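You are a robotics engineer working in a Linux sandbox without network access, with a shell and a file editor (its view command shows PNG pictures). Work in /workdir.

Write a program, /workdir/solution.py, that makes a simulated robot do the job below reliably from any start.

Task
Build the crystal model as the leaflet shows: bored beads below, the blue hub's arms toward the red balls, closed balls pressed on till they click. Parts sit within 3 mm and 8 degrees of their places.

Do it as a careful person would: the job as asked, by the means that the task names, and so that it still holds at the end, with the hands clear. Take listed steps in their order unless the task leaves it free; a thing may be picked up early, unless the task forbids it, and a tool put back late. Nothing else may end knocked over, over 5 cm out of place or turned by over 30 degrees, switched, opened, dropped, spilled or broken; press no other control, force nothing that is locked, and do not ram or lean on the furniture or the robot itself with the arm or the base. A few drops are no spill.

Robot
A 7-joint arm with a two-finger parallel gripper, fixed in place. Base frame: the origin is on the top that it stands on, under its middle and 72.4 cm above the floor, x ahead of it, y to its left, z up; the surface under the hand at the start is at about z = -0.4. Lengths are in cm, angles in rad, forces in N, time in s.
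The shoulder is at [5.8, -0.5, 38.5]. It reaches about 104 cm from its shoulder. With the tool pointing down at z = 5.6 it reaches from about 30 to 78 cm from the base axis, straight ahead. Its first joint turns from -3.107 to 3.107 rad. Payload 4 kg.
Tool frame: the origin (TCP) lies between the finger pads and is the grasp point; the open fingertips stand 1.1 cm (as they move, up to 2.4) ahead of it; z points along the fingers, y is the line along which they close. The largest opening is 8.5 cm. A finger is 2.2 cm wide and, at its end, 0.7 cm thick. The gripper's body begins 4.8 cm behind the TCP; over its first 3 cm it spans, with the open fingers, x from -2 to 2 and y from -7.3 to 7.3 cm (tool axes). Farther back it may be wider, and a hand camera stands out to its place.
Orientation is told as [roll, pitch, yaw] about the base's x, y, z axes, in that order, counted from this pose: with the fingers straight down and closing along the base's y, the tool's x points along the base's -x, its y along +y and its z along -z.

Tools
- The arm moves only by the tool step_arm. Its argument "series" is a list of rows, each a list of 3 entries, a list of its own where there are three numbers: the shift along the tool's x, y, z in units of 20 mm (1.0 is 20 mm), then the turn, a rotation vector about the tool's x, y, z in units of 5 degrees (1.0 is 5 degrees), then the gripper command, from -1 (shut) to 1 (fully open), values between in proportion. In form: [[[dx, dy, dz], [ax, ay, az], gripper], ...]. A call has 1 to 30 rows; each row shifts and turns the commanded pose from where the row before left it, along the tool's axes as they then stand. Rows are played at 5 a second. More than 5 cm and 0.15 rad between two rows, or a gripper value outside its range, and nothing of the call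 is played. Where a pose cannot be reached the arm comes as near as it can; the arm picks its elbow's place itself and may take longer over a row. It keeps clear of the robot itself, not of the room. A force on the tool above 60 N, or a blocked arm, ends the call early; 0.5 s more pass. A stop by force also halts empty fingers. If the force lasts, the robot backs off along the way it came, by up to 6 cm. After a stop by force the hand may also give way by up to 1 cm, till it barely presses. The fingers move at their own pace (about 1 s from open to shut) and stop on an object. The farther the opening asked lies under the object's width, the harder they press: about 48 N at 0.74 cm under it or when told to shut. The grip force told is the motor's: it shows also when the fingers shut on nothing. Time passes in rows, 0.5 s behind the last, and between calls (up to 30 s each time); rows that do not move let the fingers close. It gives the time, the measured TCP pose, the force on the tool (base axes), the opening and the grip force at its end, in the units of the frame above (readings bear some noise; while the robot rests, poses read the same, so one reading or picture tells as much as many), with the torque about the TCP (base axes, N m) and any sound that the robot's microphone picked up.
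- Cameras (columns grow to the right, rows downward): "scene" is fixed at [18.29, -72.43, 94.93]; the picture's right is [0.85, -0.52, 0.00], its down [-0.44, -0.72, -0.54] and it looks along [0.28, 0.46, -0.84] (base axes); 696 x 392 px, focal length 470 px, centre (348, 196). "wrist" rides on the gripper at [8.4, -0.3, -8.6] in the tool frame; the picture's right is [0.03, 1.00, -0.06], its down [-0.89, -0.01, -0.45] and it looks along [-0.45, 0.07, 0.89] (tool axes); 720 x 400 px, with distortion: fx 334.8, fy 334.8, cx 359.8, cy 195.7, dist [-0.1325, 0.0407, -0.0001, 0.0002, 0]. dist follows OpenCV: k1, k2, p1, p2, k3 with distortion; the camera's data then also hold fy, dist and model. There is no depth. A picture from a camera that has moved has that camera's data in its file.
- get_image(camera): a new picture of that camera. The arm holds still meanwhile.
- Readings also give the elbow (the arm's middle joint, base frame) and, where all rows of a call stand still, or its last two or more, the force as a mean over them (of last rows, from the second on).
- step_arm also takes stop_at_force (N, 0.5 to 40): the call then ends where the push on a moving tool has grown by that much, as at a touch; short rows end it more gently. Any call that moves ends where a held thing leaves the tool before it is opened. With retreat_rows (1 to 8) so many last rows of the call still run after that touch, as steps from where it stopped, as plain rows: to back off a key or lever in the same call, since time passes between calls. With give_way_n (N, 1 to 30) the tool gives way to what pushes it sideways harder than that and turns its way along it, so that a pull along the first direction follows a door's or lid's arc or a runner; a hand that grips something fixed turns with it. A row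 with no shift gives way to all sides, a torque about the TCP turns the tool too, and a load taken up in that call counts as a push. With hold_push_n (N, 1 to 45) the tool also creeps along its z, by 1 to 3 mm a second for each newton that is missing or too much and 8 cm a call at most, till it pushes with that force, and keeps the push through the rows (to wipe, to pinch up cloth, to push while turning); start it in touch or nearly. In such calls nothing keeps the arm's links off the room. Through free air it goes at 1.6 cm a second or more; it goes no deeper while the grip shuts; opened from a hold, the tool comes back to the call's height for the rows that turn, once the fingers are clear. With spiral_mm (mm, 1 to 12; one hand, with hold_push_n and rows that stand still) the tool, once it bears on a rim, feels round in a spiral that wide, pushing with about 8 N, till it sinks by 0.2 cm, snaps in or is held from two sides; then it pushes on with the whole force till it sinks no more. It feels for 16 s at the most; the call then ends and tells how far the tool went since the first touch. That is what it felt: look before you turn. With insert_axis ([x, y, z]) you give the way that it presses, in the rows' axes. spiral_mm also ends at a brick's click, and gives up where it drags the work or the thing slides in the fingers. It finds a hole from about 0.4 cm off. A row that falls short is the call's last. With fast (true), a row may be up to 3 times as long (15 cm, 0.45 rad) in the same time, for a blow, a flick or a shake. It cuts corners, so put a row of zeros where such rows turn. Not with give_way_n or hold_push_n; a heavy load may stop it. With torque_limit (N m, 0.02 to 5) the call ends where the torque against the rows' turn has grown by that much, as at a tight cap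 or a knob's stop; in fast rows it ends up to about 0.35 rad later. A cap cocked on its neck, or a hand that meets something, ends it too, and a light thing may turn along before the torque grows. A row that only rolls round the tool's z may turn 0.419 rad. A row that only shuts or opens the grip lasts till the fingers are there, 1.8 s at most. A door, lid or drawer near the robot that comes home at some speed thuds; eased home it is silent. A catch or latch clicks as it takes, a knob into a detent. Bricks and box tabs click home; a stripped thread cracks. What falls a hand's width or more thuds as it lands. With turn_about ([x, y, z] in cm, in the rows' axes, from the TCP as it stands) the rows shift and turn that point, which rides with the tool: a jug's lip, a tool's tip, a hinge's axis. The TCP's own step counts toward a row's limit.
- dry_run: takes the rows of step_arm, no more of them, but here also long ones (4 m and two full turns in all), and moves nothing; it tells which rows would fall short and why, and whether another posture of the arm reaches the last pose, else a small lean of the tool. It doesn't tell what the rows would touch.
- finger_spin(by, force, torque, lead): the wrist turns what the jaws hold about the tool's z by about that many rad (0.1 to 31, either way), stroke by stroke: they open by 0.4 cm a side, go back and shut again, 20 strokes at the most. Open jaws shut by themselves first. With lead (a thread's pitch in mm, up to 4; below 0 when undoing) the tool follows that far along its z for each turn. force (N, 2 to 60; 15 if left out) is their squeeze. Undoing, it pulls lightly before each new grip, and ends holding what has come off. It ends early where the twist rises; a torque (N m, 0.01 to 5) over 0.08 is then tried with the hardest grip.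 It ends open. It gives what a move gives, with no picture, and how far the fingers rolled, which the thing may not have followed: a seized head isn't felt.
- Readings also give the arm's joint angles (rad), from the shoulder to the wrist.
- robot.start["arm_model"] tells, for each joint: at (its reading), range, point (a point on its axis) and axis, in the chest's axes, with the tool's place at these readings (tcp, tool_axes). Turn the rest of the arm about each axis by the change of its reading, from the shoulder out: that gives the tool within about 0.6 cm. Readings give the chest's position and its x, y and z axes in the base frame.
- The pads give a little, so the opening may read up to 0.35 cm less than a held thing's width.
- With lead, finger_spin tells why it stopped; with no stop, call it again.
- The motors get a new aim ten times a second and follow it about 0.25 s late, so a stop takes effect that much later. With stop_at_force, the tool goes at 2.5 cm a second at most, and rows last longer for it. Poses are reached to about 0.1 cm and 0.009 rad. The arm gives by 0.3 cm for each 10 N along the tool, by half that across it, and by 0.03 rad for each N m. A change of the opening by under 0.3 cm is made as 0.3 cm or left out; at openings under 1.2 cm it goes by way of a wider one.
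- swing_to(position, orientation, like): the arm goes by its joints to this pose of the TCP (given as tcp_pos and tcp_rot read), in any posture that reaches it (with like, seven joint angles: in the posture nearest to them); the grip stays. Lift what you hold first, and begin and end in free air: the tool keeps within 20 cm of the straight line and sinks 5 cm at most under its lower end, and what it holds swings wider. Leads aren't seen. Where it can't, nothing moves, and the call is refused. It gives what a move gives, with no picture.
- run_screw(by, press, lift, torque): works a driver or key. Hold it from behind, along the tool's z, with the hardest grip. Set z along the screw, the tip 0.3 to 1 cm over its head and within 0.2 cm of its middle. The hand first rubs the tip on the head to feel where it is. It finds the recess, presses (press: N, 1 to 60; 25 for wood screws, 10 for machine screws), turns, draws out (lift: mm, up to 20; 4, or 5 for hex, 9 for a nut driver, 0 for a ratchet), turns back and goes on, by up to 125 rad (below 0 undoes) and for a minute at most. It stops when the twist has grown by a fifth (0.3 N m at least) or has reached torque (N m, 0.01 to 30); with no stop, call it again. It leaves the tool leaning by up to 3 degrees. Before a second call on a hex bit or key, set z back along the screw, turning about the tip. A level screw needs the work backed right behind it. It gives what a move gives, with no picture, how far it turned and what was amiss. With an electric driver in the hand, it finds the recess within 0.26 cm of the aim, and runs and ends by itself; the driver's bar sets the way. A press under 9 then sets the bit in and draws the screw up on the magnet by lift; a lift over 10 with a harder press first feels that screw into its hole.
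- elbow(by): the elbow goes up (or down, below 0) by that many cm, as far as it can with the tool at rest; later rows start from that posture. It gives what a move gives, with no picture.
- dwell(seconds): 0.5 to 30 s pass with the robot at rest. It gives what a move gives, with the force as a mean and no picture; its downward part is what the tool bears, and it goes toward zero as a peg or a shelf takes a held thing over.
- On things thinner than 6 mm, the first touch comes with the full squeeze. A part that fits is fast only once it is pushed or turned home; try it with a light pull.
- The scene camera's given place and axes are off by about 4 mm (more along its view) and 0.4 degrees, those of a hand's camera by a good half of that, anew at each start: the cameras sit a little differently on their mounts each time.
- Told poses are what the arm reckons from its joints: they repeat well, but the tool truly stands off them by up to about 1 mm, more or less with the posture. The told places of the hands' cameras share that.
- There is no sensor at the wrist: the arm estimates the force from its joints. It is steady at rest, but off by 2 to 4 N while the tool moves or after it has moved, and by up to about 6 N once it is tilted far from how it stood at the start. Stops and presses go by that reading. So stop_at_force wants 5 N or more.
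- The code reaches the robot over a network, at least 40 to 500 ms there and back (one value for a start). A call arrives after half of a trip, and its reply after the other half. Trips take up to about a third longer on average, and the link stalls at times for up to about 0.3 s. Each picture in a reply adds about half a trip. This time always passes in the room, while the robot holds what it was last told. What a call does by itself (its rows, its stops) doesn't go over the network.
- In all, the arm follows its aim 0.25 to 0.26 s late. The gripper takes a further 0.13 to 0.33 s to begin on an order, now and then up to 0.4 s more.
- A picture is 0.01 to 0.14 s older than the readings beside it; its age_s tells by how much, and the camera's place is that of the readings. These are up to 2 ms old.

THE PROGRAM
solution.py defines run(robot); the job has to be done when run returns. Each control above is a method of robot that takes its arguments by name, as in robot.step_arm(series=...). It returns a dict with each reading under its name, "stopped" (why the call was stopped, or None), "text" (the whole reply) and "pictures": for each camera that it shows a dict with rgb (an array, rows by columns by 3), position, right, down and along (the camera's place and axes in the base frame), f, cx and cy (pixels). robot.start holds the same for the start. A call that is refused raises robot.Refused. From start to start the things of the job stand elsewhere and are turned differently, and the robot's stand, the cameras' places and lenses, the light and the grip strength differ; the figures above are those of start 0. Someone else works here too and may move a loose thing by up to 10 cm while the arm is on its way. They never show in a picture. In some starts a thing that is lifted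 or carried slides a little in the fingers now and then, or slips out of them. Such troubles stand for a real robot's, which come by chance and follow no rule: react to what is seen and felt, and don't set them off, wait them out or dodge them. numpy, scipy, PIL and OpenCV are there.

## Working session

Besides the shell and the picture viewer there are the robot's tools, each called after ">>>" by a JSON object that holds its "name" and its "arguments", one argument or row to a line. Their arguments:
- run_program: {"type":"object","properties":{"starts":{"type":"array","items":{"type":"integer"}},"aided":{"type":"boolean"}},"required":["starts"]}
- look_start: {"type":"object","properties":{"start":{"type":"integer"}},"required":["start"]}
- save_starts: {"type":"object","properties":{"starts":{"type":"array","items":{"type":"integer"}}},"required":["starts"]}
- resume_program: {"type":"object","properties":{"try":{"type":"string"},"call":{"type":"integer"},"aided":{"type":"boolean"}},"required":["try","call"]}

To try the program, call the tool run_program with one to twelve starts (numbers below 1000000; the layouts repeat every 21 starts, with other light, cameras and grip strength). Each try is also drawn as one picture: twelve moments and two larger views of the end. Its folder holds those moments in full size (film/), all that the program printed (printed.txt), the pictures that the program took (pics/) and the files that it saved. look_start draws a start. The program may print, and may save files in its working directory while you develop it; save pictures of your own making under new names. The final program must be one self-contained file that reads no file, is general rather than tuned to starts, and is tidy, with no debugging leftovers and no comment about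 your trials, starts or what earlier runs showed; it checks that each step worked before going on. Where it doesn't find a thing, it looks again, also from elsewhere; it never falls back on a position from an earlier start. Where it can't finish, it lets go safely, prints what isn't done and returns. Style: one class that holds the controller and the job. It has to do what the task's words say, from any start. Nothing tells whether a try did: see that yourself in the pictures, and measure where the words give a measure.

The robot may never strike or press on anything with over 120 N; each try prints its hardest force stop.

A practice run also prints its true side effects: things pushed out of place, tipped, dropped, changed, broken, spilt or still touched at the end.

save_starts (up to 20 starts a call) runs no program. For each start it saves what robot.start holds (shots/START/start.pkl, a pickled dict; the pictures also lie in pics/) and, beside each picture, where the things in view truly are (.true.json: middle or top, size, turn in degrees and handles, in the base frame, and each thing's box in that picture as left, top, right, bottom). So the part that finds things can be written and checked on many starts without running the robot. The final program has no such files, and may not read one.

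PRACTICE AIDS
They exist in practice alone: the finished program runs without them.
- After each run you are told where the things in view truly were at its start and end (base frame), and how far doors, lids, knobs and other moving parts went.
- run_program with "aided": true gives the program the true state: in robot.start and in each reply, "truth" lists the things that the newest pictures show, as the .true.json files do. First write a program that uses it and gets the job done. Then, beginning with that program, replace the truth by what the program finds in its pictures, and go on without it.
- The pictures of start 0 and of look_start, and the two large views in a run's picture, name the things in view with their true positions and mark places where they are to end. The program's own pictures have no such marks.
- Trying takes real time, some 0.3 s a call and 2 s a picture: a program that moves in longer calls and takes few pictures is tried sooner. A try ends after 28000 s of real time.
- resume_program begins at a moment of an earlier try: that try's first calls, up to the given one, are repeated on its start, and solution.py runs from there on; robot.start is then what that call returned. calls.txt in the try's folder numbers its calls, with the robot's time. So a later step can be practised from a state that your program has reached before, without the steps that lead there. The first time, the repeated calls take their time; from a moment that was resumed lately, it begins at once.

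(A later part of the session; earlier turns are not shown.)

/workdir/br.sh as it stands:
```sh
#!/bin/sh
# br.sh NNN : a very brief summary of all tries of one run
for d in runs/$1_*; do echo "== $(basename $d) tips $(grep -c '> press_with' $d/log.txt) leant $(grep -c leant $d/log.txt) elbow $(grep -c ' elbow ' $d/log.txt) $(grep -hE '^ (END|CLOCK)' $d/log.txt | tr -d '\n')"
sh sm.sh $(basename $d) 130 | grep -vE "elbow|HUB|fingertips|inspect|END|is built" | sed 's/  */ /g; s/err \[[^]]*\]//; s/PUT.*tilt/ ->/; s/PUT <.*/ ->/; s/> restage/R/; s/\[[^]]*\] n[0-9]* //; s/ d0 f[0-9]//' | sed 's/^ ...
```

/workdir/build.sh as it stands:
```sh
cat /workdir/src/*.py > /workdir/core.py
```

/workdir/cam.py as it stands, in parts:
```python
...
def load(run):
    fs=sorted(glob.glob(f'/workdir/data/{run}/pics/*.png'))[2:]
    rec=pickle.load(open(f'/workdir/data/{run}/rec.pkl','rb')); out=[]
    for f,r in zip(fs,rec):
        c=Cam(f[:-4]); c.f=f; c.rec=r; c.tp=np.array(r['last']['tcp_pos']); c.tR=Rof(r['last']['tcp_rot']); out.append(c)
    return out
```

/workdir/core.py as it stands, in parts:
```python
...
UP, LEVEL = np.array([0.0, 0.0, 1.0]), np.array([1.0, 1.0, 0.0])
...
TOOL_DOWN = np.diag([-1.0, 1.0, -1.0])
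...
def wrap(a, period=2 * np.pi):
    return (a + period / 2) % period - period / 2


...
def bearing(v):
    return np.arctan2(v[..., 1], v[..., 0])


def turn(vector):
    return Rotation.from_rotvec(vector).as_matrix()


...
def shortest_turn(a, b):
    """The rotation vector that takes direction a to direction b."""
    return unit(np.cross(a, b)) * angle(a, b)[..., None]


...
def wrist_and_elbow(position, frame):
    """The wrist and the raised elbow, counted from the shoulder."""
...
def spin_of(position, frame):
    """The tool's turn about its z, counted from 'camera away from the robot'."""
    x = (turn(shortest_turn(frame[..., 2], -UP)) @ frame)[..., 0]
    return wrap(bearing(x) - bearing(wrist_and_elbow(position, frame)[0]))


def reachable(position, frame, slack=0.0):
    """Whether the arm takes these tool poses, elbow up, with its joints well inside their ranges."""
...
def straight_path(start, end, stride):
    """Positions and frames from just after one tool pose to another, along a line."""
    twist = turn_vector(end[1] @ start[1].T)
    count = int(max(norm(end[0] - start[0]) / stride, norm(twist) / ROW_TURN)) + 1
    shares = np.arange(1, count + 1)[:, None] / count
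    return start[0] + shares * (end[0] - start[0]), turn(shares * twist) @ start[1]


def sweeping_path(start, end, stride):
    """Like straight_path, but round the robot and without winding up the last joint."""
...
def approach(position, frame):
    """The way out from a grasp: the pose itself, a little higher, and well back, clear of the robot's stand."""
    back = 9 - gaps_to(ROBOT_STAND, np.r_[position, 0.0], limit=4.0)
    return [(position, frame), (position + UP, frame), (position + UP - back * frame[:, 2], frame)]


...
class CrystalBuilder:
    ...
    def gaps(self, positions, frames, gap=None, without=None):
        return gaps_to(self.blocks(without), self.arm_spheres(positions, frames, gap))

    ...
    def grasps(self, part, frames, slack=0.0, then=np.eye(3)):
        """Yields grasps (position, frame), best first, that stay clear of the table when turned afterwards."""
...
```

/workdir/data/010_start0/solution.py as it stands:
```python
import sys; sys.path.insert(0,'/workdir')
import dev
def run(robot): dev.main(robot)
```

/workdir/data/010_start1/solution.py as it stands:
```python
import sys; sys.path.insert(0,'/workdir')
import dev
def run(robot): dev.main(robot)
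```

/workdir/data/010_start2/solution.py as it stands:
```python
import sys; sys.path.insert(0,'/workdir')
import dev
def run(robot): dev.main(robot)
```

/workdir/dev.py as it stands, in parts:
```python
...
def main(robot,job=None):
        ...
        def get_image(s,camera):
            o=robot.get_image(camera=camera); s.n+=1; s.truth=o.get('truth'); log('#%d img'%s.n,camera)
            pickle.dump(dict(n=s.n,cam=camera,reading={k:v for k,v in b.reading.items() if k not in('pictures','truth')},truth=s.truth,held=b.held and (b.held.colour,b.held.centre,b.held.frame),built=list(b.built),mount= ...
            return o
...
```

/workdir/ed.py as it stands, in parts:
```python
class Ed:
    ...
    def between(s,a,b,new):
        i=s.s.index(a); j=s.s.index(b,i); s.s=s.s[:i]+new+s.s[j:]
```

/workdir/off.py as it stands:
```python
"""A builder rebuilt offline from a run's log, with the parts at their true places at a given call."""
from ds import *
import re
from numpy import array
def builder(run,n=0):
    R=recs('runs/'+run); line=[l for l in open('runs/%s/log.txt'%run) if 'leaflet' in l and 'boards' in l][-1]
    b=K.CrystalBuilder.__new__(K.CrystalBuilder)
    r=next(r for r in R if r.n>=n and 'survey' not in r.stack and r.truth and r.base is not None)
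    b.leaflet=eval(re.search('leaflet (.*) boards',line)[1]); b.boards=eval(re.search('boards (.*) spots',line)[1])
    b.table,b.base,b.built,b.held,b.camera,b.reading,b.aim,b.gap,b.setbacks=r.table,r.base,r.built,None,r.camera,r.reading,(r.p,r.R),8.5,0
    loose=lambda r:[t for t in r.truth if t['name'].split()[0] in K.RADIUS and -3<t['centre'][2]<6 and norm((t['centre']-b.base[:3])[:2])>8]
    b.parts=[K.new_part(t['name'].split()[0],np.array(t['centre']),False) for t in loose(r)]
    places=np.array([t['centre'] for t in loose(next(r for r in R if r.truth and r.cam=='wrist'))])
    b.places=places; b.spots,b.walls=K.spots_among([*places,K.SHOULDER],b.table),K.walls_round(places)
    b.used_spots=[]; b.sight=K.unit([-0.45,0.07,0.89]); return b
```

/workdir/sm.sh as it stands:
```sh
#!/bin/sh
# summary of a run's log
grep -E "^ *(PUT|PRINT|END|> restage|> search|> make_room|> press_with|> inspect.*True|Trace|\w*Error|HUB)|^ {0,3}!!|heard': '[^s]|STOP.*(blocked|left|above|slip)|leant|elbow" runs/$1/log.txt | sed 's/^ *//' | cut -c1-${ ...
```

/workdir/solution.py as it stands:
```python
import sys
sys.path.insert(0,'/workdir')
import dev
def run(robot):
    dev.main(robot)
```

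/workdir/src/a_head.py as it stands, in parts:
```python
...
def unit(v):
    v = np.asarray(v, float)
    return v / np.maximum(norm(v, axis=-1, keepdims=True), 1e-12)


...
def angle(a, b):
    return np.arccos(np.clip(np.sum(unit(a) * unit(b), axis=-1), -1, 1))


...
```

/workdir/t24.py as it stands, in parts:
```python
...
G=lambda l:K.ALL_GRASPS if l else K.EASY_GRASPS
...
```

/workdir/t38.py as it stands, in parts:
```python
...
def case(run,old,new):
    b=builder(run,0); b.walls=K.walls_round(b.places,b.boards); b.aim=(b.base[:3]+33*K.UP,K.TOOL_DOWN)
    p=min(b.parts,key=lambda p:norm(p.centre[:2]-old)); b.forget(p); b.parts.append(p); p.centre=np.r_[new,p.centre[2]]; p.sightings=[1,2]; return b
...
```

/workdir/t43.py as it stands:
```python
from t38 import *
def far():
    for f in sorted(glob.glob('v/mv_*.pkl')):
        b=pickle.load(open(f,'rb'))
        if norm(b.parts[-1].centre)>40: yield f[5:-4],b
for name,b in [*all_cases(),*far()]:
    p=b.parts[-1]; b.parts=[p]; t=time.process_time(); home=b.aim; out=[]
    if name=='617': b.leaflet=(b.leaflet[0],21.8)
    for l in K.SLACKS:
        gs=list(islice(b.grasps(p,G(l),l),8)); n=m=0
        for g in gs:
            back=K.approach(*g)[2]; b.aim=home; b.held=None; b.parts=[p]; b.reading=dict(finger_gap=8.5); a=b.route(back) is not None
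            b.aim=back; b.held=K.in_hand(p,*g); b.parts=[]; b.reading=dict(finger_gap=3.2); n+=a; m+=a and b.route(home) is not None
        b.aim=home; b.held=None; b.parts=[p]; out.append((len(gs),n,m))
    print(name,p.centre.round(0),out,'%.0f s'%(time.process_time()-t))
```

```bash
cd /workdir && ls runs/043_start617 runs/043_start612; tail -5 runs/043_start617/log.txt | cut -c1-200; cat t38.py; grep -n "def trim_leaflet" -A28 src/c_find.py; grep -n "def find_leaflet" -A45 src/c_find.py
```

```text
runs/043_start612:
calls.txt
film
film.png
log.txt
pics
printed.txt
rec.pkl
solution.py

runs/043_start617:
calls.txt
film
film.png
log.txt
pics
printed.txt
rec.pkl
solution.py
   #990 t1264 1 [36.92, -2.02, 29.97] [0.0, -0.002, -0.705] F [-0.5, -0.3, -0.4] g 8.48 0.0 q   
   #991 t1265 1 [36.93, -2.01, 29.94] [0.0, 0.0, -0.705] F [-0.4, -0.3, -0.4] g 8.48 0.1 q   
 PRINT The model is built.
 CLOCK 1264.6
 END built 15 cpu 45
from t24 import *
def case(run,old,new):
    b=builder(run,0); b.walls=K.walls_round(b.places,b.boards); b.aim=(b.base[:3]+33*K.UP,K.TOOL_DOWN)
    p=min(b.parts,key=lambda p:norm(p.centre[:2]-old)); b.forget(p); b.parts.append(p); p.centre=np.r_[new,p.centre[2]]; p.sightings=[1,2]; return b
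def all_cases():
    yield '617',case('043_start617',(24.4,-1.4),(16.1,2.4))
    yield '612',case('043_start612',(16.5,11.1),(10.8,16.8))
    for f in sorted(glob.glob('v/mv_*.pkl')):
        b=pickle.load(open(f,'rb'))
        if norm(b.parts[-1].centre)<40: yield f[5:-4],b
if __name__=='__main__':
  for name,b in all_cases():
    p=b.parts[-1]; c=p.centre; w=K.grip_width(p.colour); b.parts=[p]
    fr=K.tool_frames(K.YAWS,range(-96,97,8),range(-90,91,15)); fr=np.tile(fr,(2,1,1)); lift=np.repeat([0.2,.7],len(fr)//2); pos=c+lift[:,None]*K.UP-1.15*fr[...,2]
    g=np.concatenate([b.gaps(pos[i:i+500],fr[i:i+500],w+1.4).min(axis=1) for i in range(0,len(fr),500)])
    wr,el=K.wrist_and_elbow(pos,fr); bend=K.angle(wr-el,fr[...,2]); rad=norm(wr[:,:2],axis=1); span=norm(wr,axis=1)
    print(name,c.round(0),'free',(g>0).sum(),'best by slack',[round(float(np.where(K.reachable(pos,fr,s),g,-9).max()),1) for s in (0,.1,.18,.3)])
    for k in sorted(np.flatnonzero(g>0),key=lambda k:bend[k])[:1]: print('    z',fr[k][:,2],'x',fr[k][:,0],'bend %.2f rad %.0f span %.0f spin %.1f g %.1f'%(bend[k],rad[k],span[k],K.spin_of(pos[k],fr[k]),g[k]))
    k=np.argmax(np.where(K.reachable(pos,fr,.1),g,-9)); sp=b.arm_spheres(pos[k],fr[k],w+1.4)
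    print('    best reachable z',fr[k][:,2],'bend %.2f rad %.0f'%(bend[k],rad[k]),[(x[2].round(0).tolist(),round(float(K.gaps_to([x],sp).min()),1)) for x in b.blocks() if K.gaps_to([x],sp).min()<0.1])
213:def trim_leaflet(views, foot, half_width):
214-    """Narrows down where a leaflet stands, by how much the brightness falls off across its side edges."""
215-    play, contrast = half_width - LEAFLET_WIDTH / 2, 0
216-    poses = foot + np.linspace(-play, play, 60)[:, None] * np.r_[heading(foot[3]), 0]
217-    edges = np.array(list(product((-LEAFLET_WIDTH / 2, LEAFLET_WIDTH / 2), np.arange(1, LEAFLET_LENGTH), [0])))
218-    for view in views:
219-        inner, outer = (project(view, placed(poses, edges * [scale, 1, 1] @ turn([-LEAFLET_SLOPE, 0, 0])))
220-                        for scale in (0.985, 1.015))
221-        shown = sample(view.free, inner) * sample(view.free, outer) > 0.99
222-        contrast += np.sum(np.tanh(2 * (sample(view.grey, inner) - sample(view.grey, outer))) * shown, axis=-1)
223-    likely = poses[contrast >= contrast.max() - 0.3 * np.ptp(contrast) - 5]
224-    return (likely[0] + likely[-1]) / 2, (LEAFLET_WIDTH + norm(likely[0] - likely[-1])) / 2
225-
226-
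227-def hub_match(view, centres, frames):
228-    """How well hubs at these poses fit a view. A frame's columns are two arms and the sleeve."""
229-    centres = np.broadcast_to(centres, (len(frames), 3))
230-    toward = unit(view.position - centres[0])
231-    skin = globe(200)
232-    skin = RADIUS["blue"] * skin[skin @ toward > 0.3]
233-    hidden, edges = np.zeros((len(frames), len(skin)), bool), 0
234-    for k, (radius, length) in enumerate([(ARM_RADIUS, HUB_ARM)] * 2 + [(SLEEVE_RADIUS, HUB_HALF)]):
235-        axis = frames[:, :, k]
236-        lean, along = (axis @ toward)[:, None], axis @ skin.T
237-        closing, slant = skin @ toward - along * lean, np.maximum(1 - lean ** 2, 1e-6)
238-        travel = np.maximum(-closing / slant, 0)
239-        miss = RADIUS["blue"] ** 2 - along ** 2 + 2 * travel * closing + travel ** 2 * slant
240-        hidden |= (miss < radius ** 2) & (np.abs(along + travel * lean) < length)
241-        for way in (axis, -axis):
175:def find_leaflet(views, table):
176-    """The leaning leaflet, from print that several views share: (x, y, z, yaw) of its foot, half width."""
177-    sift, matcher = cv2.SIFT_create(900), cv2.BFMatcher()
178-    marks, points = [], [np.zeros((0, 3))]
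179-    for view in views:
180-        keys, codes = sift.detectAndCompute(np.clip(view.grey ** 2, 0, 255).astype(np.uint8),
181-                                            view.free.astype(np.uint8))
182-        if len(keys) > 10:
183-            marks.append((view.position, rays(view, [k.pt for k in keys]), codes))
184-    for (here, aims, codes), (there, others, other_codes) in combinations(marks, 2):
185-        pairs = np.array([(m.queryIdx, m.trainIdx) for m, second in matcher.knnMatch(codes, other_codes, k=2)
186-                          if m.distance < 0.8 * second.distance]).reshape(-1, 2).astype(int)
187-        both = np.array([aims[pairs[:, 0]], others[pairs[:, 1]]])
188-        spots = meet(np.array([here, there])[:, None], both)
189-        good = (norm(np.cross(spots - here, both[0]), axis=1) < 0.15) & (angle(*both) > 0.1)
190-        points.append(spots[good & (spots[:, 2] > table + 2) & (spots[:, 2] < table + 27)])
191-    points = np.concatenate(points)
192-    if len(points) < 20:
193-        return None
194-    points = points[np.unique(np.round(points / 0.7), axis=0, return_index=True)[1]]
195-    setback = (points[:, 2] - table) / np.tan(LEAFLET_SLOPE)
196-    best = (0, 0.0, 0.0)
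197-    for yaw in np.radians(np.arange(360)):
198-        feet = np.sort(points @ heading(yaw + np.pi / 2) - setback)
199-        votes = np.searchsorted(feet, feet + 0.8) - np.arange(len(feet))
200-        best = max(best, (votes.max(), yaw, feet[np.argmax(votes)] + 0.4))
201-    votes, yaw, foot = best
202-    if votes < 20:
203-        return None
204-    along, back = heading(yaw), heading(yaw + np.pi / 2)
205-    spread = np.sort(points[np.abs(points @ back - setback - foot) < 0.5] @ along)
206-    ends = np.searchsorted(spread, spread + LEAFLET_WIDTH - 1)
207-    first = int(np.argmax(ends - np.arange(len(spread))))
208-    low, high = spread[first], spread[ends[first] - 1]
209-    middle = along * (low + high) / 2 + back * foot + table * UP
210-    return np.r_[middle, yaw], LEAFLET_WIDTH - (high - low) / 2
211-
212-
213-def trim_leaflet(views, foot, half_width):
214-    """Narrows down where a leaflet stands, by how much the brightness falls off across its side edges."""
215-    play, contrast = half_width - LEAFLET_WIDTH / 2, 0
216-    poses = foot + np.linspace(-play, play, 60)[:, None] * np.r_[heading(foot[3]), 0]
217-    edges = np.array(list(product((-LEAFLET_WIDTH / 2, LEAFLET_WIDTH / 2), np.arange(1, LEAFLET_LENGTH), [0])))
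218-    for view in views:
219-        inner, outer = (project(view, placed(poses, edges * [scale, 1, 1] @ turn([-LEAFLET_SLOPE, 0, 0])))
220-                        for scale in (0.985, 1.015))
```

```bash
cd /workdir && cat > stub4.py <<'E'
import sys
sys.path.insert(0,'/workdir')
import dev
def run(robot):
    robot.start['pictures']={c:robot.get_image(camera=c)['pictures'][c] for c in ('scene','wrist')}
    dev.main(robot)
E
cp stub4.py solution.py; sh build.sh; sed -n 55,70p runs/042_start612/calls.txt; tail -1 runs/042_start612/calls.txt runs/042_start617/calls.txt 2>/dev/null; cat runs/042_start612/printed.txt | cut -c1-300; cat runs/042_start617/printed.txt | cut -c1-300
```

```text
55 86.5 s step_arm
56 86.9 s get_image
57 89.0 s step_arm
58 91.8 s step_arm
59 93.0 s step_arm
60 94.6 s step_arm
61 95.6 s step_arm
62 97.2 s step_arm
63 97.6 s dry_run
64 100.0 s step_arm
65 100.3 s dry_run
66 102.1 s step_arm
67 103.9 s step_arm
68 104.3 s get_image
69 105.9 s step_arm
70 107.0 s step_arm
Not done: no grasp reaches a green bead; no green bead on the rod at (5, -5); no blue hub on the rod at (0, 0); no red ball on the rod at (5, 0); no red ball on the rod at (0, 5); no red ball on the rod at (-5, 0); no red ball on the rod at (0, -5); no red ball on the rod at (0, 0); no green ball on
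Not done: no grasp reaches a red bead; no red bead on the rod at (0, 0); no green bead on the rod at (5, 5); no green bead on the rod at (-5, 5); no green bead on the rod at (-5, -5); no green bead on the rod at (5, -5); no blue hub on the rod at (0, 0); no red ball on the rod at (5, 0); no red ball
```

>>> {"name": "resume_program", "arguments": {
  "try": "042_start617",
  "call": 70,
  "aided": true
}}

```text
start 617: the program ran to its end; ended at 1397 s after 1014 calls; force stops 0; side effects: none; picture: runs/044_start617/film.png
truly, at the start (base frame, cm): crystal model base middle [43.7, -7.2, 7.1], turned -127.0 degrees; green bead middle [17.4, -22.4, 2.6], turned -52.0 degrees; green bead middle [8.6, -30.1, 1.4], turned 154.0 degrees; green bead middle [32.2, -24.5, 1.4], turned -130.0 degrees; green bead middle [67.1, 28.9, 1.4], turned -41.0 degrees; red bead middle [24.4, -1.4, 1.2], turned -167.0 degrees; blue hub middle [67.2, 1.2, 3.4], turned 165.0 degrees; green ball middle [13.6, -33.9, 1.5], turned -174.0 degrees; green ball middle [22.4, -30.0, 1.5], turned 93.0 degrees; green ball middle [79.6, 19.0, 1.4], turned 130.0 degrees; green ball middle [73.5, 8.0, 1.5], turned -74.0 degrees; red ball middle [23.7, -15.1, 2.5], turned -49.0 degrees; red ball middle [5.5, -31.0, 1.3], turned -130.0 degrees; red ball middle [55.7, 0.1, 2.5], turned 162.0 degrees; red ball middle [56.1, 20.9, 1.3], turned -118.0 degrees; red ball middle [51.4, 17.2, 1.3], turned 72.0 degrees
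truly, at the end (base frame, cm): crystal model base middle [43.7, -7.2, 7.1], turned -127.0 degrees; green bead middle [36.7, -8.2, 4.2], turned -8.0 degrees; green bead middle [50.6, -6.2, 4.2], turned 153.0 degrees; green bead middle [42.6, -0.2, 4.2], turned -95.0 degrees; green bead middle [44.6, -14.1, 4.2], turned -78.0 degrees; red bead middle [43.7, -7.1, 4.2], turned -75.0 degrees; blue hub middle [43.6, -7.2, 9.2], turned 144.0 degrees; green ball middle [44.7, -14.2, 14.3], turned -118.0 degrees; green ball middle [42.7, -0.2, 14.3], turned 153.0 degrees; green ball middle [50.7, -6.2, 14.3], turned -6.0 degrees; green ball middle [36.7, -8.2, 14.3], turned -95.0 degrees; red ball middle [39.7, -4.2, 9.3], turned -8.0 degrees; red ball middle [47.7, -10.2, 9.3], turned -46.0 degrees; red ball middle [46.7, -3.2, 9.3], turned 138.0 degrees; red ball middle [43.7, -7.2, 14.3], turned 108.0 degrees; red ball middle [40.7, -11.2, 9.3], turned 21.0 degrees
The model is built.
```

```bash
cd /workdir && sh br.sh 044 1500; grep -nE "leaflet|restage|!!|make_room" runs/044_start617/log.txt | cut -c1-220 | head -40
```

```text
== 044_start617 tips 1 leant 0 elbow 53  CLOCK 1397.3 END built 15 cpu 56
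R <red hole 70> 0.00;> make_room <red hole 70>;R <red hole 69> 0.10;> make_room <red hole 69>;R <red hole 69> 0.20;> make_room <red hole 69>;!! no grasp reaches a red bead;R <red hole 68> 0.00; -> 73;R <red hole 70> 0.00; -> 0;R <green hole 68> 0.00; -> 108;R <green hole 30> 0.00; -> 179;!! a green bead does not go on its rod; -> 180;R <green hole 101> 0.00; ->;#592 t857 5 [51.79, 4.8, 9.73] [-0.007, 0.0, 2.185] F [1.3, 0.3, -0.7] g 0.0 17.0 q [ 0.1 0.8 -0. 1.8 -0. 0.5 -1.1] STOP stop;!! a part slipped out of the fingers;R <red hole 92> 0.00; -> 0;R <green hole 4> 0.00; -> 180;R <green hole 3> 0.00;#848 t1185 7 [60.36, -1.81, 14.9] [-0.483, 0.997, -2.032] F [2.4, -0.5, 1.4] g 0.0 33.7 q [-0.6 1.3 -0.3 1. -0.6 1.5 2. ] STO;!! a part slipped out of the fingers;> search green;R <green hole 73> 0.00; -> 58;R <green hole 117> 0.00; -> 0;

74: mount [-0.17, -0.054, 0.028, -0.002, 0.004, -0.001, -0.17] table -0.11 base [43.58 -7.21 -0.11  0.93] leaflet (array([38.05, 17.24, -0.09,  0.79]), np.float64(23.22538960139129)) boards [array([61.13, 12.15, -0.11,  
96:     > restage <red [16.02  2.41  1.39] n2 hole 70 d0 f1> 0.00
97:     < restage False
98:     > make_room <red [16.02  2.41  1.39] n2 hole 70 d0 f1>
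104:     < make_room False
105:     > restage <red [16.03  2.41  1.37] n3 hole 69 d0 f1> 0.10
106:     < restage False
107:     > make_room <red [16.03  2.41  1.37] n3 hole 69 d0 f1>
112:     < make_room False
113:     > restage <red [16.03  2.41  1.37] n3 hole 69 d0 f1> 0.20
114:     < restage False
115:     > make_room <red [16.03  2.41  1.37] n3 hole 69 d0 f1>
120:     < make_room False
121:     > measure_leaflet
134:     !! no grasp reaches a red bead
135:   !! no grasp reaches a red bead
142:     > restage <red [16.03  2.42  1.37] n7 hole 68 d0 f2> 0.00
175:     < restage True
186:     > restage <red [45.07 15.1   1.28] n2 hole 70 d0 f3> 0.00
216:     < restage True
440:     > restage <green [  8.52 -30.1    1.51] n5 hole 68 d0 f1> 0.00
479:     < restage True
484:     > restage <green [79.61 19.01  1.47] n7 hole 30 d0 f1> 0.00
514:     < restage True
654:     !! a green bead does not go on its rod
655:   !! a green bead does not go on its rod
676:     > restage <green [59.95 25.07  1.4 ] n3 hole 101 d0 f2> 0.00
704:     < restage True
1086:       !! a part slipped out of the fingers
1087:     !! a part slipped out of the fingers
1088:   !! a part slipped out of the fingers
1169:     > restage <red [51.95 19.06  1.26] n2 hole 92 d0 f1> 0.00
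1200:     < restage True
1471:     > restage <green [40.07 10.03  1.6 ] n10 hole 4 d0 f3> 0.00
1507:     < restage True
1517:     > restage <green [54.91 22.52  1.55] n2 hole 3 d0 f4> 0.00
1549:         !! a part slipped out of the fingers
1550:       !! a part slipped out of the fingers
1551:     !! a part slipped out of the fingers
1552:   !! a part slipped out of the fingers
```

```bash
cd /workdir && sed -n 119,176p runs/044_start617/log.txt | cut -c1-200
```

```text
           #70 img wrist
     < make_room False
     > measure_leaflet
       > look_at [33.05 22.24 13.14] -1.39 0.70 40
         #72 t204 7 [36.41, 5.15, 36.63] [0.0, -0.209, 1.744] F [1.5, 1.3, 0.4] g 8.53 0.1 q [ 0.3  0.1  0.3  2.  -0.2  1.2 -1.2]  
         #73 img wrist
       > look_at [33.05 22.24 13.14] -0.99 0.70 40
         #75 t205 3 [42.03, 7.37, 36.54] [0.002, -0.207, 2.095] F [-0.3, 1.5, 0.1] g 8.53 0.0 q   
         #76 img wrist
       > look_at [33.05 22.24 13.14] -0.59 0.70 40
         #78 t207 3 [47.49, 12.98, 36.74] [0.075, -0.199, 2.44] F [0.7, 0.4, 0.2] g 8.53 0.0 q   
         #79 img wrist
       > look_at [33.05 22.24 13.14] -0.19 0.70 40
         #81 t209 3 [49.86, 18.48, 36.69] [0.073, -0.2, 2.785] F [-0.3, -0.7, -0.2] g 8.53 0.1 q   
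         #82 img wrist
     !! no grasp reaches a red bead
   !! no grasp reaches a red bead
 > add red bead (0,0) 4.40
   > fetch red bead arr
     > next_part red bead
     < next_part <red [16.03  2.42  1.37] n7 hole 68 d0 f1>
     > stance <red [16.03  2.42  1.37] n7 hole 68 d0 f2> bead
     < stance z[ 0.91 -0.15  0.38]
     > restage <red [16.03  2.42  1.37] n7 hole 68 d0 f2> 0.00
       > pick <red [16.03  2.42  1.37] n7 hole 68 d0 f2> generator
       < pick False
       > pick <red [16.03  2.42  1.37] n7 hole 68 d0 f2> generator
       < pick False
       > pick <red [16.03  2.42  1.37] n7 hole 68 d0 f2> generator
         #83 DRY 16 {'would fall short': "row 15, 16 (row 15: the arm would meet the robot's body; short by 1.1 cm and 0.0 rad; no clear posture reaches the last pose from here; it does with the tool 
         #85 t214 6 [33.57, 4.87, 29.66] [0.061, -0.361, 2.684] F [-0.3, 0.7, 0.5] g 8.53 0.1 q [ 0.2  0.3  0.2  1.9 -0.2  1.3 -0.4]  
         #86 t215 6 [18.73, -1.01, 14.82] [-0.222, -0.669, 2.562] F [1.6, -0.3, 0.9] g 8.53 0.0 q [-0.5  0.7  0.2  2.4 -0.4  0.8  0.4]  
         #87 t217 3 [18.69, -0.98, 7.66] [-0.213, -0.674, 2.561] F [1.1, -1.6, 2.0] g 8.53 0.1 q   
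         #88 img wrist
         #89 t219 1 [18.7, -0.99, 7.66] [-0.211, -0.672, 2.559] F [1.3, -1.5, 1.5] g 4.39 0.1 q   
         #90 t221 3 [16.67, 1.53, 3.76] [-0.213, -0.672, 2.559] F [0.4, 0.8, 1.7] g 4.39 0.0 q   
         #91 t222 1 [16.71, 1.59, 2.7] [-0.211, -0.672, 2.559] F [1.5, 0.1, 0.9] g 4.39 0.2 q   
         #92 t224 1 [16.7, 1.58, 2.72] [-0.211, -0.67, 2.559] F [1.4, 0.1, 1.0] g 2.81 41.5 q   
         #93 t225 1 [16.69, 1.58, 3.75] [-0.211, -0.67, 2.559] F [-0.1, -0.6, 0.6] g 2.81 41.6 q   
         #94 t226 3 [18.69, -1.07, 7.62] [-0.211, -0.67, 2.559] F [0.0, -1.0, -0.2] g 2.81 41.3 q   
       < pick True
       LOAD [0.08 0.   1.83] lean 40 TRUE red bead err [ 1.93 -2.57  4.97] yaw -135.0 tilt 73
       > put_down z[-0.39  0.51 -0.77]
         #96 t229 5 [18.69, -1.07, 19.85] [-0.211, -0.67, 2.559] F [-0.1, -1.1, 1.5] g 2.81 41.9 q [-0.4  0.6  0.2  2.3 -0.3  1.   0.3]  
         #97 t232 8 [47.48, 11.57, 19.86] [-0.211, -0.668, 2.56] F [-0.2, -0.1, 2.0] g 2.81 41.7 q [-0.   0.9  0.1  1.5 -0.6  1.3 -0.3]  
         #98 t234 5 [47.59, 11.66, 7.6] [-0.211, -0.668, 2.56] F [1.0, 0.4, 1.5] g 2.81 42.2 q [-0.   1.1  0.1  1.5 -0.6  1.2 -0.2]  
         #99 img wrist
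         > measure_load view
         LOAD [0.11 0.03 1.8 ] lean 40 TRUE red bead err [-0.06  0.    0.05] yaw -135.0 tilt 73
         #100 t237 3 [45.62, 14.18, 3.78] [-0.211, -0.668, 2.56] F [0.6, 0.1, 1.6] g 2.81 41.6 q   
         #101 t240 9 [45.74, 14.23, 2.72] [-0.211, -0.668, 2.56] F [0.3, -0.5, 1.9] g 2.81 41.6 q  STOP stopped in row 9: the force on the tool changed by as much as was asked; the commanded pose now 
         #102 t242 1 [45.74, 14.23, 2.71] [-0.211, -0.668, 2.56] F [0.4, -0.4, 1.6] g 4.39 0.1 q   
         #103 t242 1 [45.61, 14.23, 3.77] [-0.211, -0.666, 2.56] F [1.4, -0.8, 1.1] g 4.39 0.0 q   
         #104 t244 3 [47.67, 11.64, 7.57] [-0.211, -0.668, 2.56] F [0.9, 0.1, 0.8] g 4.39 0.0 q   
         #105 img wrist
       PUT <red [44.97 15.19  1.21] n1 hole 70 d0 f2> TRUE red bead err [-0.13  0.09  0.01] yaw -135.0 tilt 73
     < restage True
     > next_part red bead
```

View /workdir/runs/044_start617/film.png

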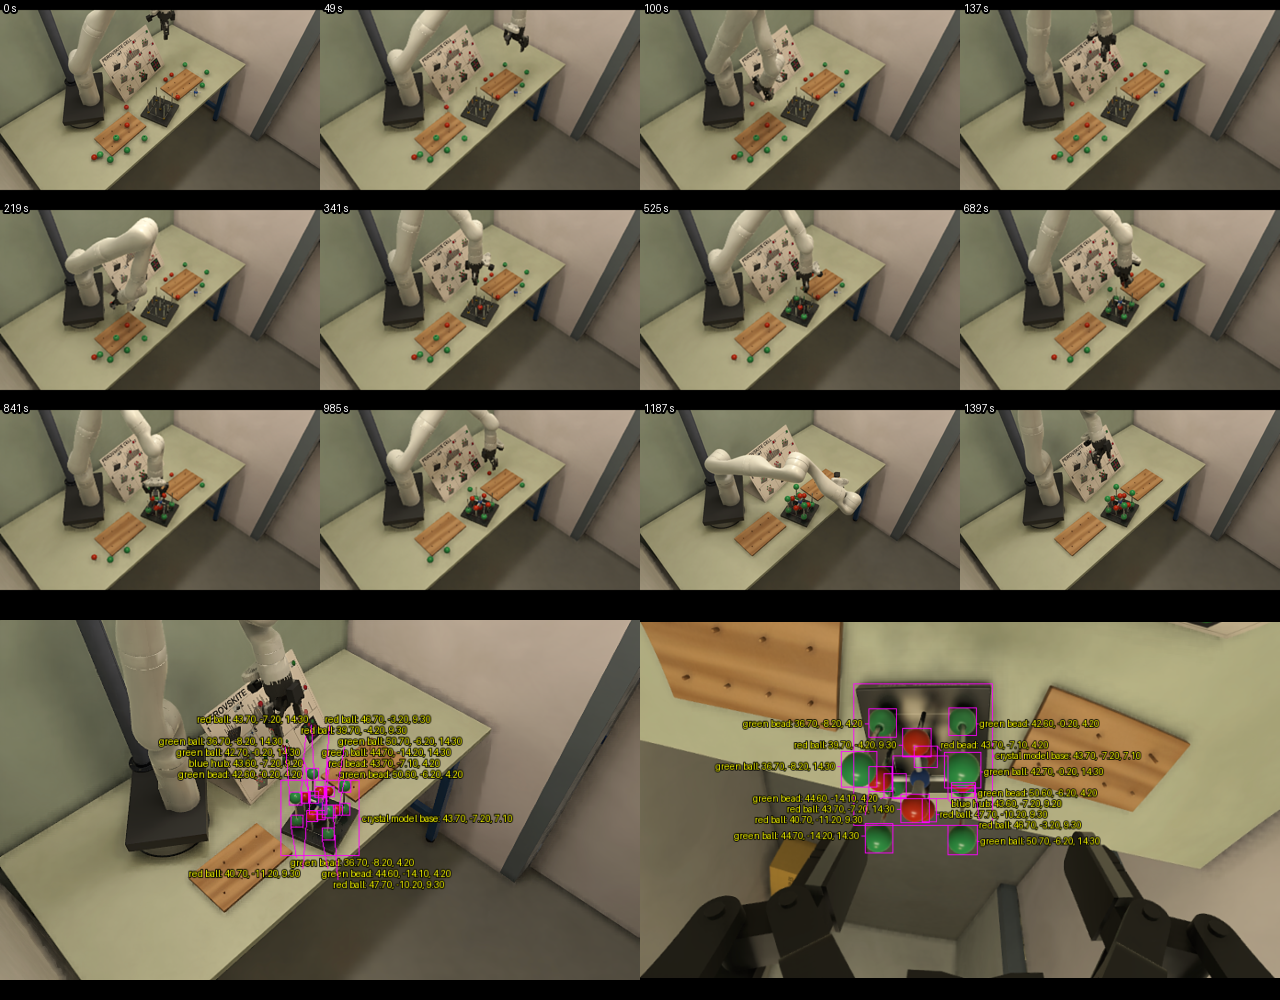

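```bash
cd /workdir; cat t24.py | head -30; cat > t44.py <<'E'
from t38 import *
b=case('043_start612',(16.5,11.1),(10.8,16.8))
p=b.parts[-1]; b.parts=[p]; home=b.aim
print('leaflet',b.leaflet,'walls',b.walls,'base',b.base,'boards',b.boards)
for l in K.SLACKS:
  for g in islice(b.grasps(p,G(l),l),8):
    back=K.approach(*g)[2]; print(l,'z',g[1][:,2],'x',g[1][:,0],'back',back[0],'spin %.2f'%K.spin_of(*back))
    b.reading=dict(finger_gap=8.5)
    for height in (0, 10, 15, 20, 24, 28, 32, 36, 42):
        start, end = ((q + max(b.table + height - q[2], 0) * K.UP, f) for q, f in (b.aim, back))
        sweep = K.sweeping_path(start, end, 1.5)
        easy = K.reachable(*sweep, slack=0.25)
        print('   ',height,easy[np.argmax(easy):].all(),'%.1f'%b.gaps(*sweep).min(),'sink %.1f'%b.gaps(*K.straight_path(back,end,1.0)).min(),'at %.1f'%b.gaps(*back).min())
E
python t44.py
```

```text
from off import *
import time
from itertools import islice
G=lambda l:K.ALL_GRASPS if l else K.EASY_GRASPS
def plan(b,part,verbose=False):
    """offline chain of restages till upright and graspable"""
    chain=[]; b.used_spots=[]
    for step in range(7):
        if part.frame[2,2]>0.999 and any(b.grasps(part,K.tool_frames(K.YAWS,K.LEANS[:3],[0]))): return chain
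        needed=K.shortest_turn(part.frame[:,2],K.UP)
        tilts=[0.0]+[t for t in K.STEADY_TILTS if t<norm(needed)-0.3 and part.colour!='blue']
        for least,tilt in ((l,t) for l in K.SLACKS if any(b.grasps(part,G(l),l)) for t in dict.fromkeys(tilts+[norm(needed)])):
            then=K.turn(needed-tilt*K.unit(needed)); got=None
            for g in islice(b.grasps(part,G(least),least,then),30):
                h=K.in_hand(part,*g); b.aim=(g[0]+20*K.UP,K.TOOL_DOWN); s=next(b.set_downs(h,then@g[1],part),None)
                if s: got=s; break
            if got: break
        else: return chain+['X']
        part.centre=got[0]+got[1]@h.centre; part.frame=got[1]@h.frame
        b.used_spots.append(part.centre)
        if tilt<0.3: part.frame=np.eye(3)
        chain.append('%d@(%.0f,%.0f)'%(np.degrees(tilt),*part.centre[:2]) if verbose else int(np.degrees(tilt)))
    return chain
if __name__=='__main__':
    b=builder('033_start509',215); hub=[p for p in b.parts if p.colour=='blue'][0]; c=hub.centre
    for az in range(0,360,45):
        hub.centre=c; hub.frame=K.turn(np.radians(az)*K.UP)@K.turn([0,np.radians(61),0])@K.turn(np.pi/4*K.UP); t=time.time()
        print(az,plan(b,hub,True),'%.1f'%(time.time()-t),end='; ')
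    print()
    b=builder('033_start506',440); ball=[p for p in b.parts if p.colour=='red'][0]; c=ball.centre
leaflet (array([ 8.42, 42.49, -0.12,  1.68]), np.float64(25.437000871254796)) walls [(array([0.05, 1.  , 0.  ]), np.float64(92.72193269745466)), (array([-0.05, -1.  , -0.  ]), np.float64(22.905817632528574)), (array([-1.  ,  0.05,  0.  ]), 22)] base [26.52 28.6  -0.14  0.22] boards [array([28.84, 54.33, -0.14,  1.61]), array([28.02,  2.41, -0.14,  1.43])]
0.2 z [-0.8   0.21 -0.56] x [-0.59 -0.11  0.8 ] back [17.02 15.13  6.9 ] spin 2.91
    0 False 0.8 sink 1.1 at 1.1
    10 False 1.1 sink 1.1 at 1.1
    15 False 3.5 sink 1.1 at 1.1
    20 False 4.0 sink 1.1 at 1.1
    24 False 4.0 sink 1.1 at 1.1
    28 False 4.0 sink 1.1 at 1.1
    32 False 4.0 sink 1.1 at 1.1
    36 False 4.0 sink 1.1 at 1.1
    42 False 4.0 sink 1.1 at 1.1
0.2 z [-0.87  0.23 -0.44] x [-0.48 -0.14  0.87] back [16.88 15.17  5.92] spin 2.93
    0 False 0.8 sink 1.1 at 1.1
    10 False 1.1 sink 1.1 at 1.1
    15 False 3.1 sink 1.1 at 1.1
    20 False 4.0 sink 1.1 at 1.1
    24 False 4.0 sink 1.1 at 1.1
    28 False 4.0 sink 1.1 at 1.1
    32 False 4.0 sink 1.1 at 1.1
    36 False 4.0 sink 1.1 at 1.1
    42 False 4.0 sink 1.1 at 1.1
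```

View /workdir/runs/042_start612/film.png

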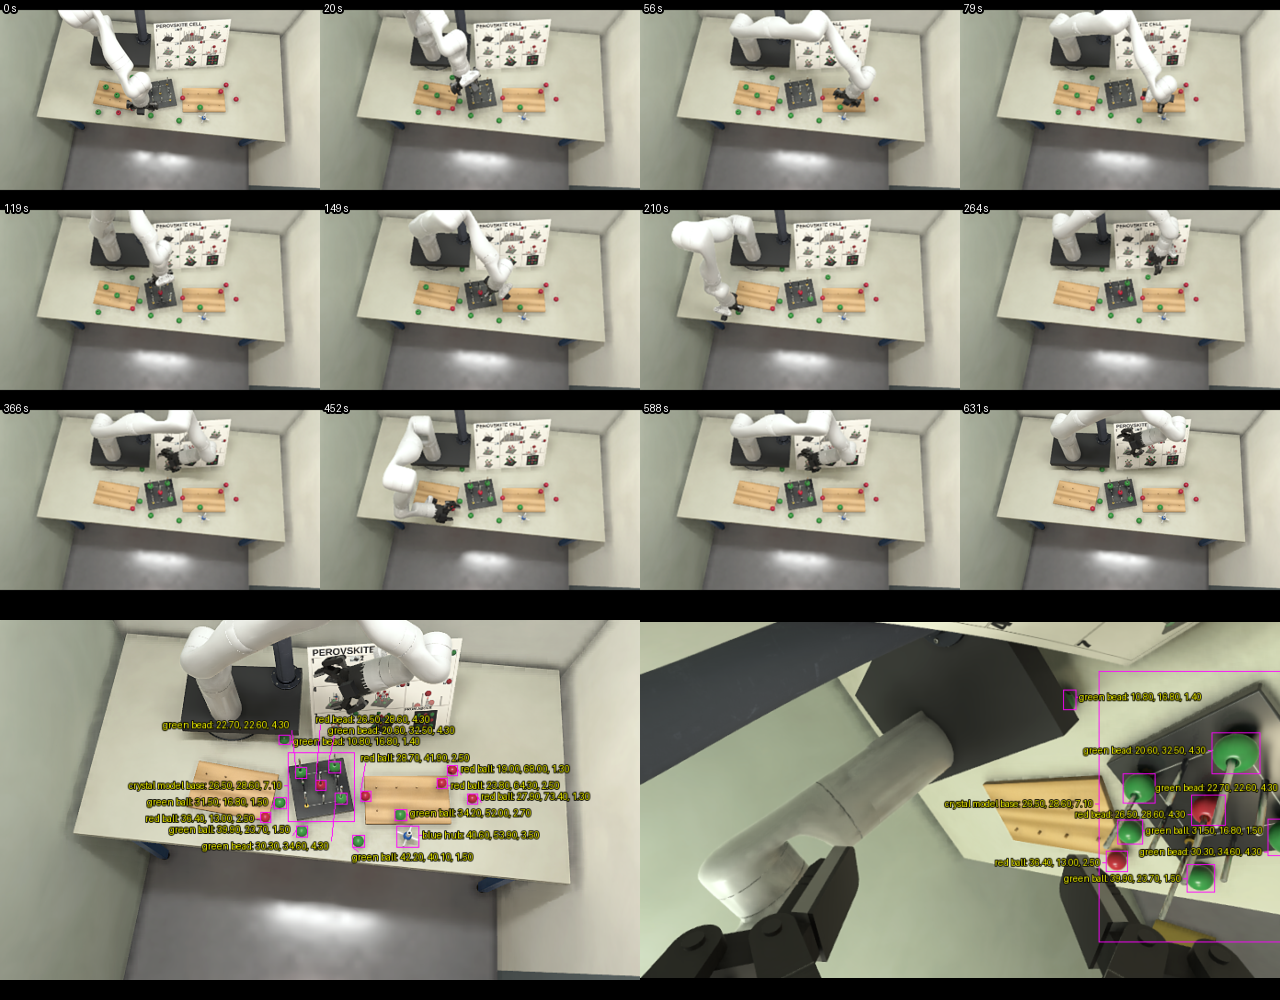

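```bash
cd /workdir && cat > t45.py <<'E'
from t38 import *
b=case('043_start612',(16.5,11.1),(10.8,16.8))
p=b.parts[-1]; b.parts=[p]; home=b.aim
def why(position,frame):
    wrist, elbow = K.wrist_and_elbow(position, frame)
    side, hinge = K.unit(np.cross(K.UP, wrist)), K.unit(np.cross(wrist - elbow, frame[..., 2]))
    bend, roll = K.angle(wrist - elbow, frame[..., 2]), K.angle(side, hinge)
    spin = np.abs(K.spin_of(position, frame))
    last = K.angle(np.where((roll < np.pi / 2)[..., None], -hinge, hinge), frame[..., 1])
    return np.c_[norm(wrist[..., :2], axis=-1),bend,roll,spin,last,np.abs(np.sum(side * frame[..., 2], axis=-1)),K.reachable(position,frame,.25)]
g=next(b.grasps(p,G(.2),.2)); back=K.approach(*g)[2]
print(why(g[0][None],g[1][None]))
for height in (15,):
    start, end = ((q + max(b.table + height - q[2], 0) * K.UP, f) for q, f in (b.aim, back))
    print(why(*K.sweeping_path(start, end, 1.5))[::4])
import pickle
s=pickle.load(open(sorted(glob.glob('shots/*/start.pkl'))[0],'rb')); print([j['range'] for j in s['arm_model']['joints']] if 'joints' in s['arm_model'] else s['arm_model'])
E
python t45.py
```

```text
[[32.53  0.77  0.69  2.84  2.68  0.45  1.  ]]
[[34.93  1.05  0.02  2.22  2.23  0.02  1.  ]
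 [34.08  1.06  0.1   2.33  2.39  0.09  1.  ]
 [33.67  1.06  0.2   2.46  2.59  0.17  1.  ]
 [33.85  1.03  0.29  2.6   2.82  0.25  1.  ]
 [34.62  1.01  0.38  2.73  3.05  0.32  0.  ]
 [35.95  1.03  0.45  2.85  3.02  0.37  0.  ]]
{'at': [-0.37909, 0.39671, 0.3365, 1.63782, -0.14085, 1.1301, -2.38936], 'range': [[-3.05433, 3.05433], [-2.19911, 2.19911], [-3.05433, 3.05433], [0.03491, 2.53073], [-3.05433, 3.05433], [-2.04204, 2.04204], [-3.05433, 3.05433]], 'point': [[6.0, 0.0, -12.83], [5.8, -0.5, 0.0], [13.12, -4.1, 19.41], [21.07, -6.62, 38.73], [35.25, -19.01, 29.78], [42.27, -25.54, 25.27], [42.28, -25.55, 8.53]], 'axis': [[0.0, 0.0, 1.0], [0.3701, 0.929, 0.0], [-0.3589, 0.143, -0.9224], [0.6322, 0.7642, -0.1275], [-0.6611, 0.6179, 0.4256], [0.6827, 0.7307, -0.0005], [-0.0004, 0.001, 1.0]], 'slides': [False, False, False, False, False, False, False], 'tcp': [42.29, -25.56, -5.68], 'tool_axes': [[-1.0, -0.0008, -0.0004], [-0.0008, 1.0, -0.001], [0.0004, -0.001, -1.0]]}
```

```bash
cd /workdir && cat > t46.py <<'E'
import core as K, numpy as np
from core import *
old=K.spin_of
def wrist_joints(position,frame):
    wrist, elbow = wrist_and_elbow(position, frame)
    side, hinge = unit(np.cross(UP, wrist)), unit(np.cross(wrist - elbow, frame[..., 2]))
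    bend, roll = angle(wrist - elbow, frame[..., 2]), angle(side, hinge)
    last=np.arctan2(np.sum(hinge*frame[...,0],axis=-1),-np.sum(hinge*frame[...,1],axis=-1))
    return wrist,side,bend,roll,last
def spin_of(position,frame):
    s=old(position,frame); _,_,bend,roll,last=wrist_joints(position,frame)
    return np.where((bend>0.3)&(roll<1.5),last+wrap(s-last),s)
def reachable(position, frame, slack=0.0):
    wrist,side,bend,roll,last=wrist_joints(position,frame)
    spin = np.abs(old(position, frame))
    plain_wrist = (bend > 0.3) & (roll < 1.2 + slack) & (np.abs(last) < 2.75 + slack)
    straight_wrist = (np.abs(np.sum(side * frame[..., 2], axis=-1)) < 0.2 + slack) & (spin < 1.7 + slack)
    return ((norm(wrist[..., :2], axis=-1) > 26 - 5 * slack) & (norm(wrist, axis=-1) < 72 + 5 * slack)
            & (bend < 1.85 + slack) & (plain_wrist | straight_wrist))
f=turn(2.0*UP)@TOOL_DOWN; print(old(np.array([50,0,10.]),f),wrist_joints(np.array([50,0,10.]),f)[-1])
K.spin_of,K.reachable=spin_of,reachable
import t43
E
(timeout 550 python t43.py > /tmp/a.txt &) ; timeout 550 python t46.py > /tmp/b.txt; sleep 5; cat /tmp/a.txt; echo; cat /tmp/b.txt; nproc
```

```text
617 [16.  2.  1.] [(1, 1, 1), (5, 2, 2), (8, 3, 3)] 3 s
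612 [11. 17.  1.] [(0, 0, 0), (0, 0, 0), (2, 0, 0)] 3 s
312_12 [28. -1.  1.] [(0, 0, 0), (8, 8, 8), (8, 8, 8)] 3 s
516_60 [ 11. -11.   2.] [(0, 0, 0), (0, 0, 0), (0, 0, 0)] 2 s
520_6 [19. -7.  1.] [(0, 0, 0), (8, 8, 8), (8, 8, 8)] 2 s
521_23 [ 9. 20.  1.] [(0, 0, 0), (0, 0, 0), (0, 0, 0)] 3 s
521_25 [ 7. 22.  1.] [(0, 0, 0), (0, 0, 0), (0, 0, 0)] 3 s
521_27 [ 9. 17.  1.] [(0, 0, 0), (0, 0, 0), (0, 0, 0)] 2 s
612_9 [ 7. 14.  1.] [(0, 0, 0), (0, 0, 0), (0, 0, 0)] 3 s
408_22 [ 96. -38.   1.] [(0, 0, 0), (6, 6, 6), (8, 8, 8)] 1 s
408_62 [ 88. -52.   1.] [(0, 0, 0), (7, 7, 7), (8, 8, 8)] 2 s
408_64 [ 91. -51.   1.] [(0, 0, 0), (0, 0, 0), (0, 0, 0)] 1 s
504_12 [101. -24.   1.] [(0, 0, 0), (0, 0, 0), (8, 8, 8)] 1 s
504_15 [103. -20.   1.] [(0, 0, 0), (0, 0, 0), (0, 0, 0)] 1 s
514_42 [ 93. -45.   1.] [(0, 0, 0), (0, 0, 0), (8, 8, 8)] 1 s
518_29 [78. 45.  2.] [(0, 0, 0), (8, 8, 8), (8, 8, 8)] 2 s

-1.1415926535897933 -1.1415926535897933
617 [16.  2.  1.] [(1, 1, 1), (6, 3, 3), (8, 4, 4)] 3 s
612 [11. 17.  1.] [(0, 0, 0), (0, 0, 0), (3, 3, 3)] 4 s
312_12 [28. -1.  1.] [(0, 0, 0), (8, 8, 8), (8, 8, 8)] 3 s
516_60 [ 11. -11.   2.] [(0, 0, 0), (0, 0, 0), (0, 0, 0)] 2 s
520_6 [19. -7.  1.] [(0, 0, 0), (8, 8, 8), (8, 8, 8)] 2 s
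521_23 [ 9. 20.  1.] [(0, 0, 0), (0, 0, 0), (0, 0, 0)] 3 s
521_25 [ 7. 22.  1.] [(0, 0, 0), (0, 0, 0), (0, 0, 0)] 3 s
521_27 [ 9. 17.  1.] [(0, 0, 0), (0, 0, 0), (0, 0, 0)] 2 s
612_9 [ 7. 14.  1.] [(0, 0, 0), (0, 0, 0), (0, 0, 0)] 3 s
408_22 [ 96. -38.   1.] [(0, 0, 0), (6, 6, 6), (8, 8, 8)] 2 s
408_62 [ 88. -52.   1.] [(0, 0, 0), (7, 7, 7), (8, 8, 8)] 1 s
408_64 [ 91. -51.   1.] [(0, 0, 0), (0, 0, 0), (0, 0, 0)] 1 s
504_12 [101. -24.   1.] [(0, 0, 0), (0, 0, 0), (8, 8, 8)] 1 s
504_15 [103. -20.   1.] [(0, 0, 0), (0, 0, 0), (0, 0, 0)] 1 s
514_42 [ 93. -45.   1.] [(0, 0, 0), (0, 0, 0), (8, 8, 8)] 1 s
518_29 [78. 45.  2.] [(0, 0, 0), (8, 8, 8), (8, 8, 8)] 2 s
2
```

```bash
cd /workdir && cat > /tmp/e.py <<'E'
from ed import Ed
with Ed('d_arm.py') as r:
    r.between('def spin_of(','def straight_path(','''def wrist_joints(position, frame):
    """About how the last three joints stand with the elbow up; only the last one has its sign."""
    wrist, elbow = wrist_and_elbow(position, frame)
    hinge = np.cross(wrist - elbow, frame[..., 2])
    last = np.arctan2(np.sum(hinge * frame[..., 0], axis=-1), -np.sum(hinge * frame[..., 1], axis=-1))
    return angle(np.cross(UP, wrist), hinge), angle(wrist - elbow, frame[..., 2]), last


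def spin_of(position, frame):
    """The tool's turn about its z, counted from 'camera away from the robot', the way the last joint winds."""
    x = (turn(shortest_turn(frame[..., 2], -UP)) @ frame)[..., 0]
    roll, bend, last = wrist_joints(position, frame)
    last = last * ((bend > 0.3) & (roll < 1.5))
    return last + wrap(bearing(x) - bearing(wrist_and_elbow(position, frame)[0]) - last)


def reachable(position, frame, slack=0.0):
    """Whether the arm takes these tool poses, elbow up, with its joints well inside their ranges."""
    wrist, spin = wrist_and_elbow(position, frame)[0], np.abs(spin_of(position, frame))
    roll, bend, last = wrist_joints(position, frame)
    aside = np.abs(np.sum(unit(np.cross(UP, wrist)) * frame[..., 2], axis=-1))
    plain_wrist = (bend > 0.3) & (roll < 1.2 + slack) & (np.abs(last) < 2.75 + slack) & (spin < 2.75 + 4 * slack)
    straight_wrist = (aside < 0.2 + slack) & (spin < 1.7 + slack)
    return ((norm(wrist[..., :2], axis=-1) > 26 - 5 * slack) & (norm(wrist, axis=-1) < 72 + 5 * slack)
            & (bend < 1.85 + slack) & (plain_wrist | straight_wrist))


''')
E
PYTHONPATH=. python /tmp/e.py; sh build.sh; grep -n "def straight_path" -B3 -A2 core.py; grep -n "slack=-" core.py; timeout 500 python t43.py | head -5; cat ed.py
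```

```text
805-            & (bend < 1.85 + slack) & (plain_wrist | straight_wrist))
806-
807-
808:def straight_path(start, end, stride):
809-    """Positions and frames from just after one tool pose to another, along a line."""
810-    twist = turn_vector(end[1] @ start[1].T)
1419:        costs[~reachable(positions, frames, slack=-0.1) | (costs > 1)] = np.inf
1420:        costs += 2 * ~reachable(next_positions, next_frames, slack=-0.1)
617 [16.  2.  1.] [(1, 1, 1), (5, 2, 2), (8, 4, 4)] 3 s
612 [11. 17.  1.] [(0, 0, 0), (0, 0, 0), (3, 3, 3)] 3 s
312_12 [28. -1.  1.] [(0, 0, 0), (8, 8, 8), (8, 8, 8)] 3 s
516_60 [ 11. -11.   2.] [(0, 0, 0), (0, 0, 0), (0, 0, 0)] 2 s
520_6 [19. -7.  1.] [(0, 0, 0), (8, 8, 8), (8, 8, 8)] 2 s
class Ed:
    def __init__(s,p): s.p='src/'+p; s.s=open(s.p).read()
    def __enter__(s): return s
    def __exit__(s,t,*a):
        if t is None: open(s.p,'w').write(s.s)
    def __call__(s,a,b):
        assert s.s.count(a)==1,(s.s.count(a),a); s.s=s.s.replace(a,b)
    def between(s,a,b,new):
        i=s.s.index(a); j=s.s.index(b,i); s.s=s.s[:i]+new+s.s[j:]
```

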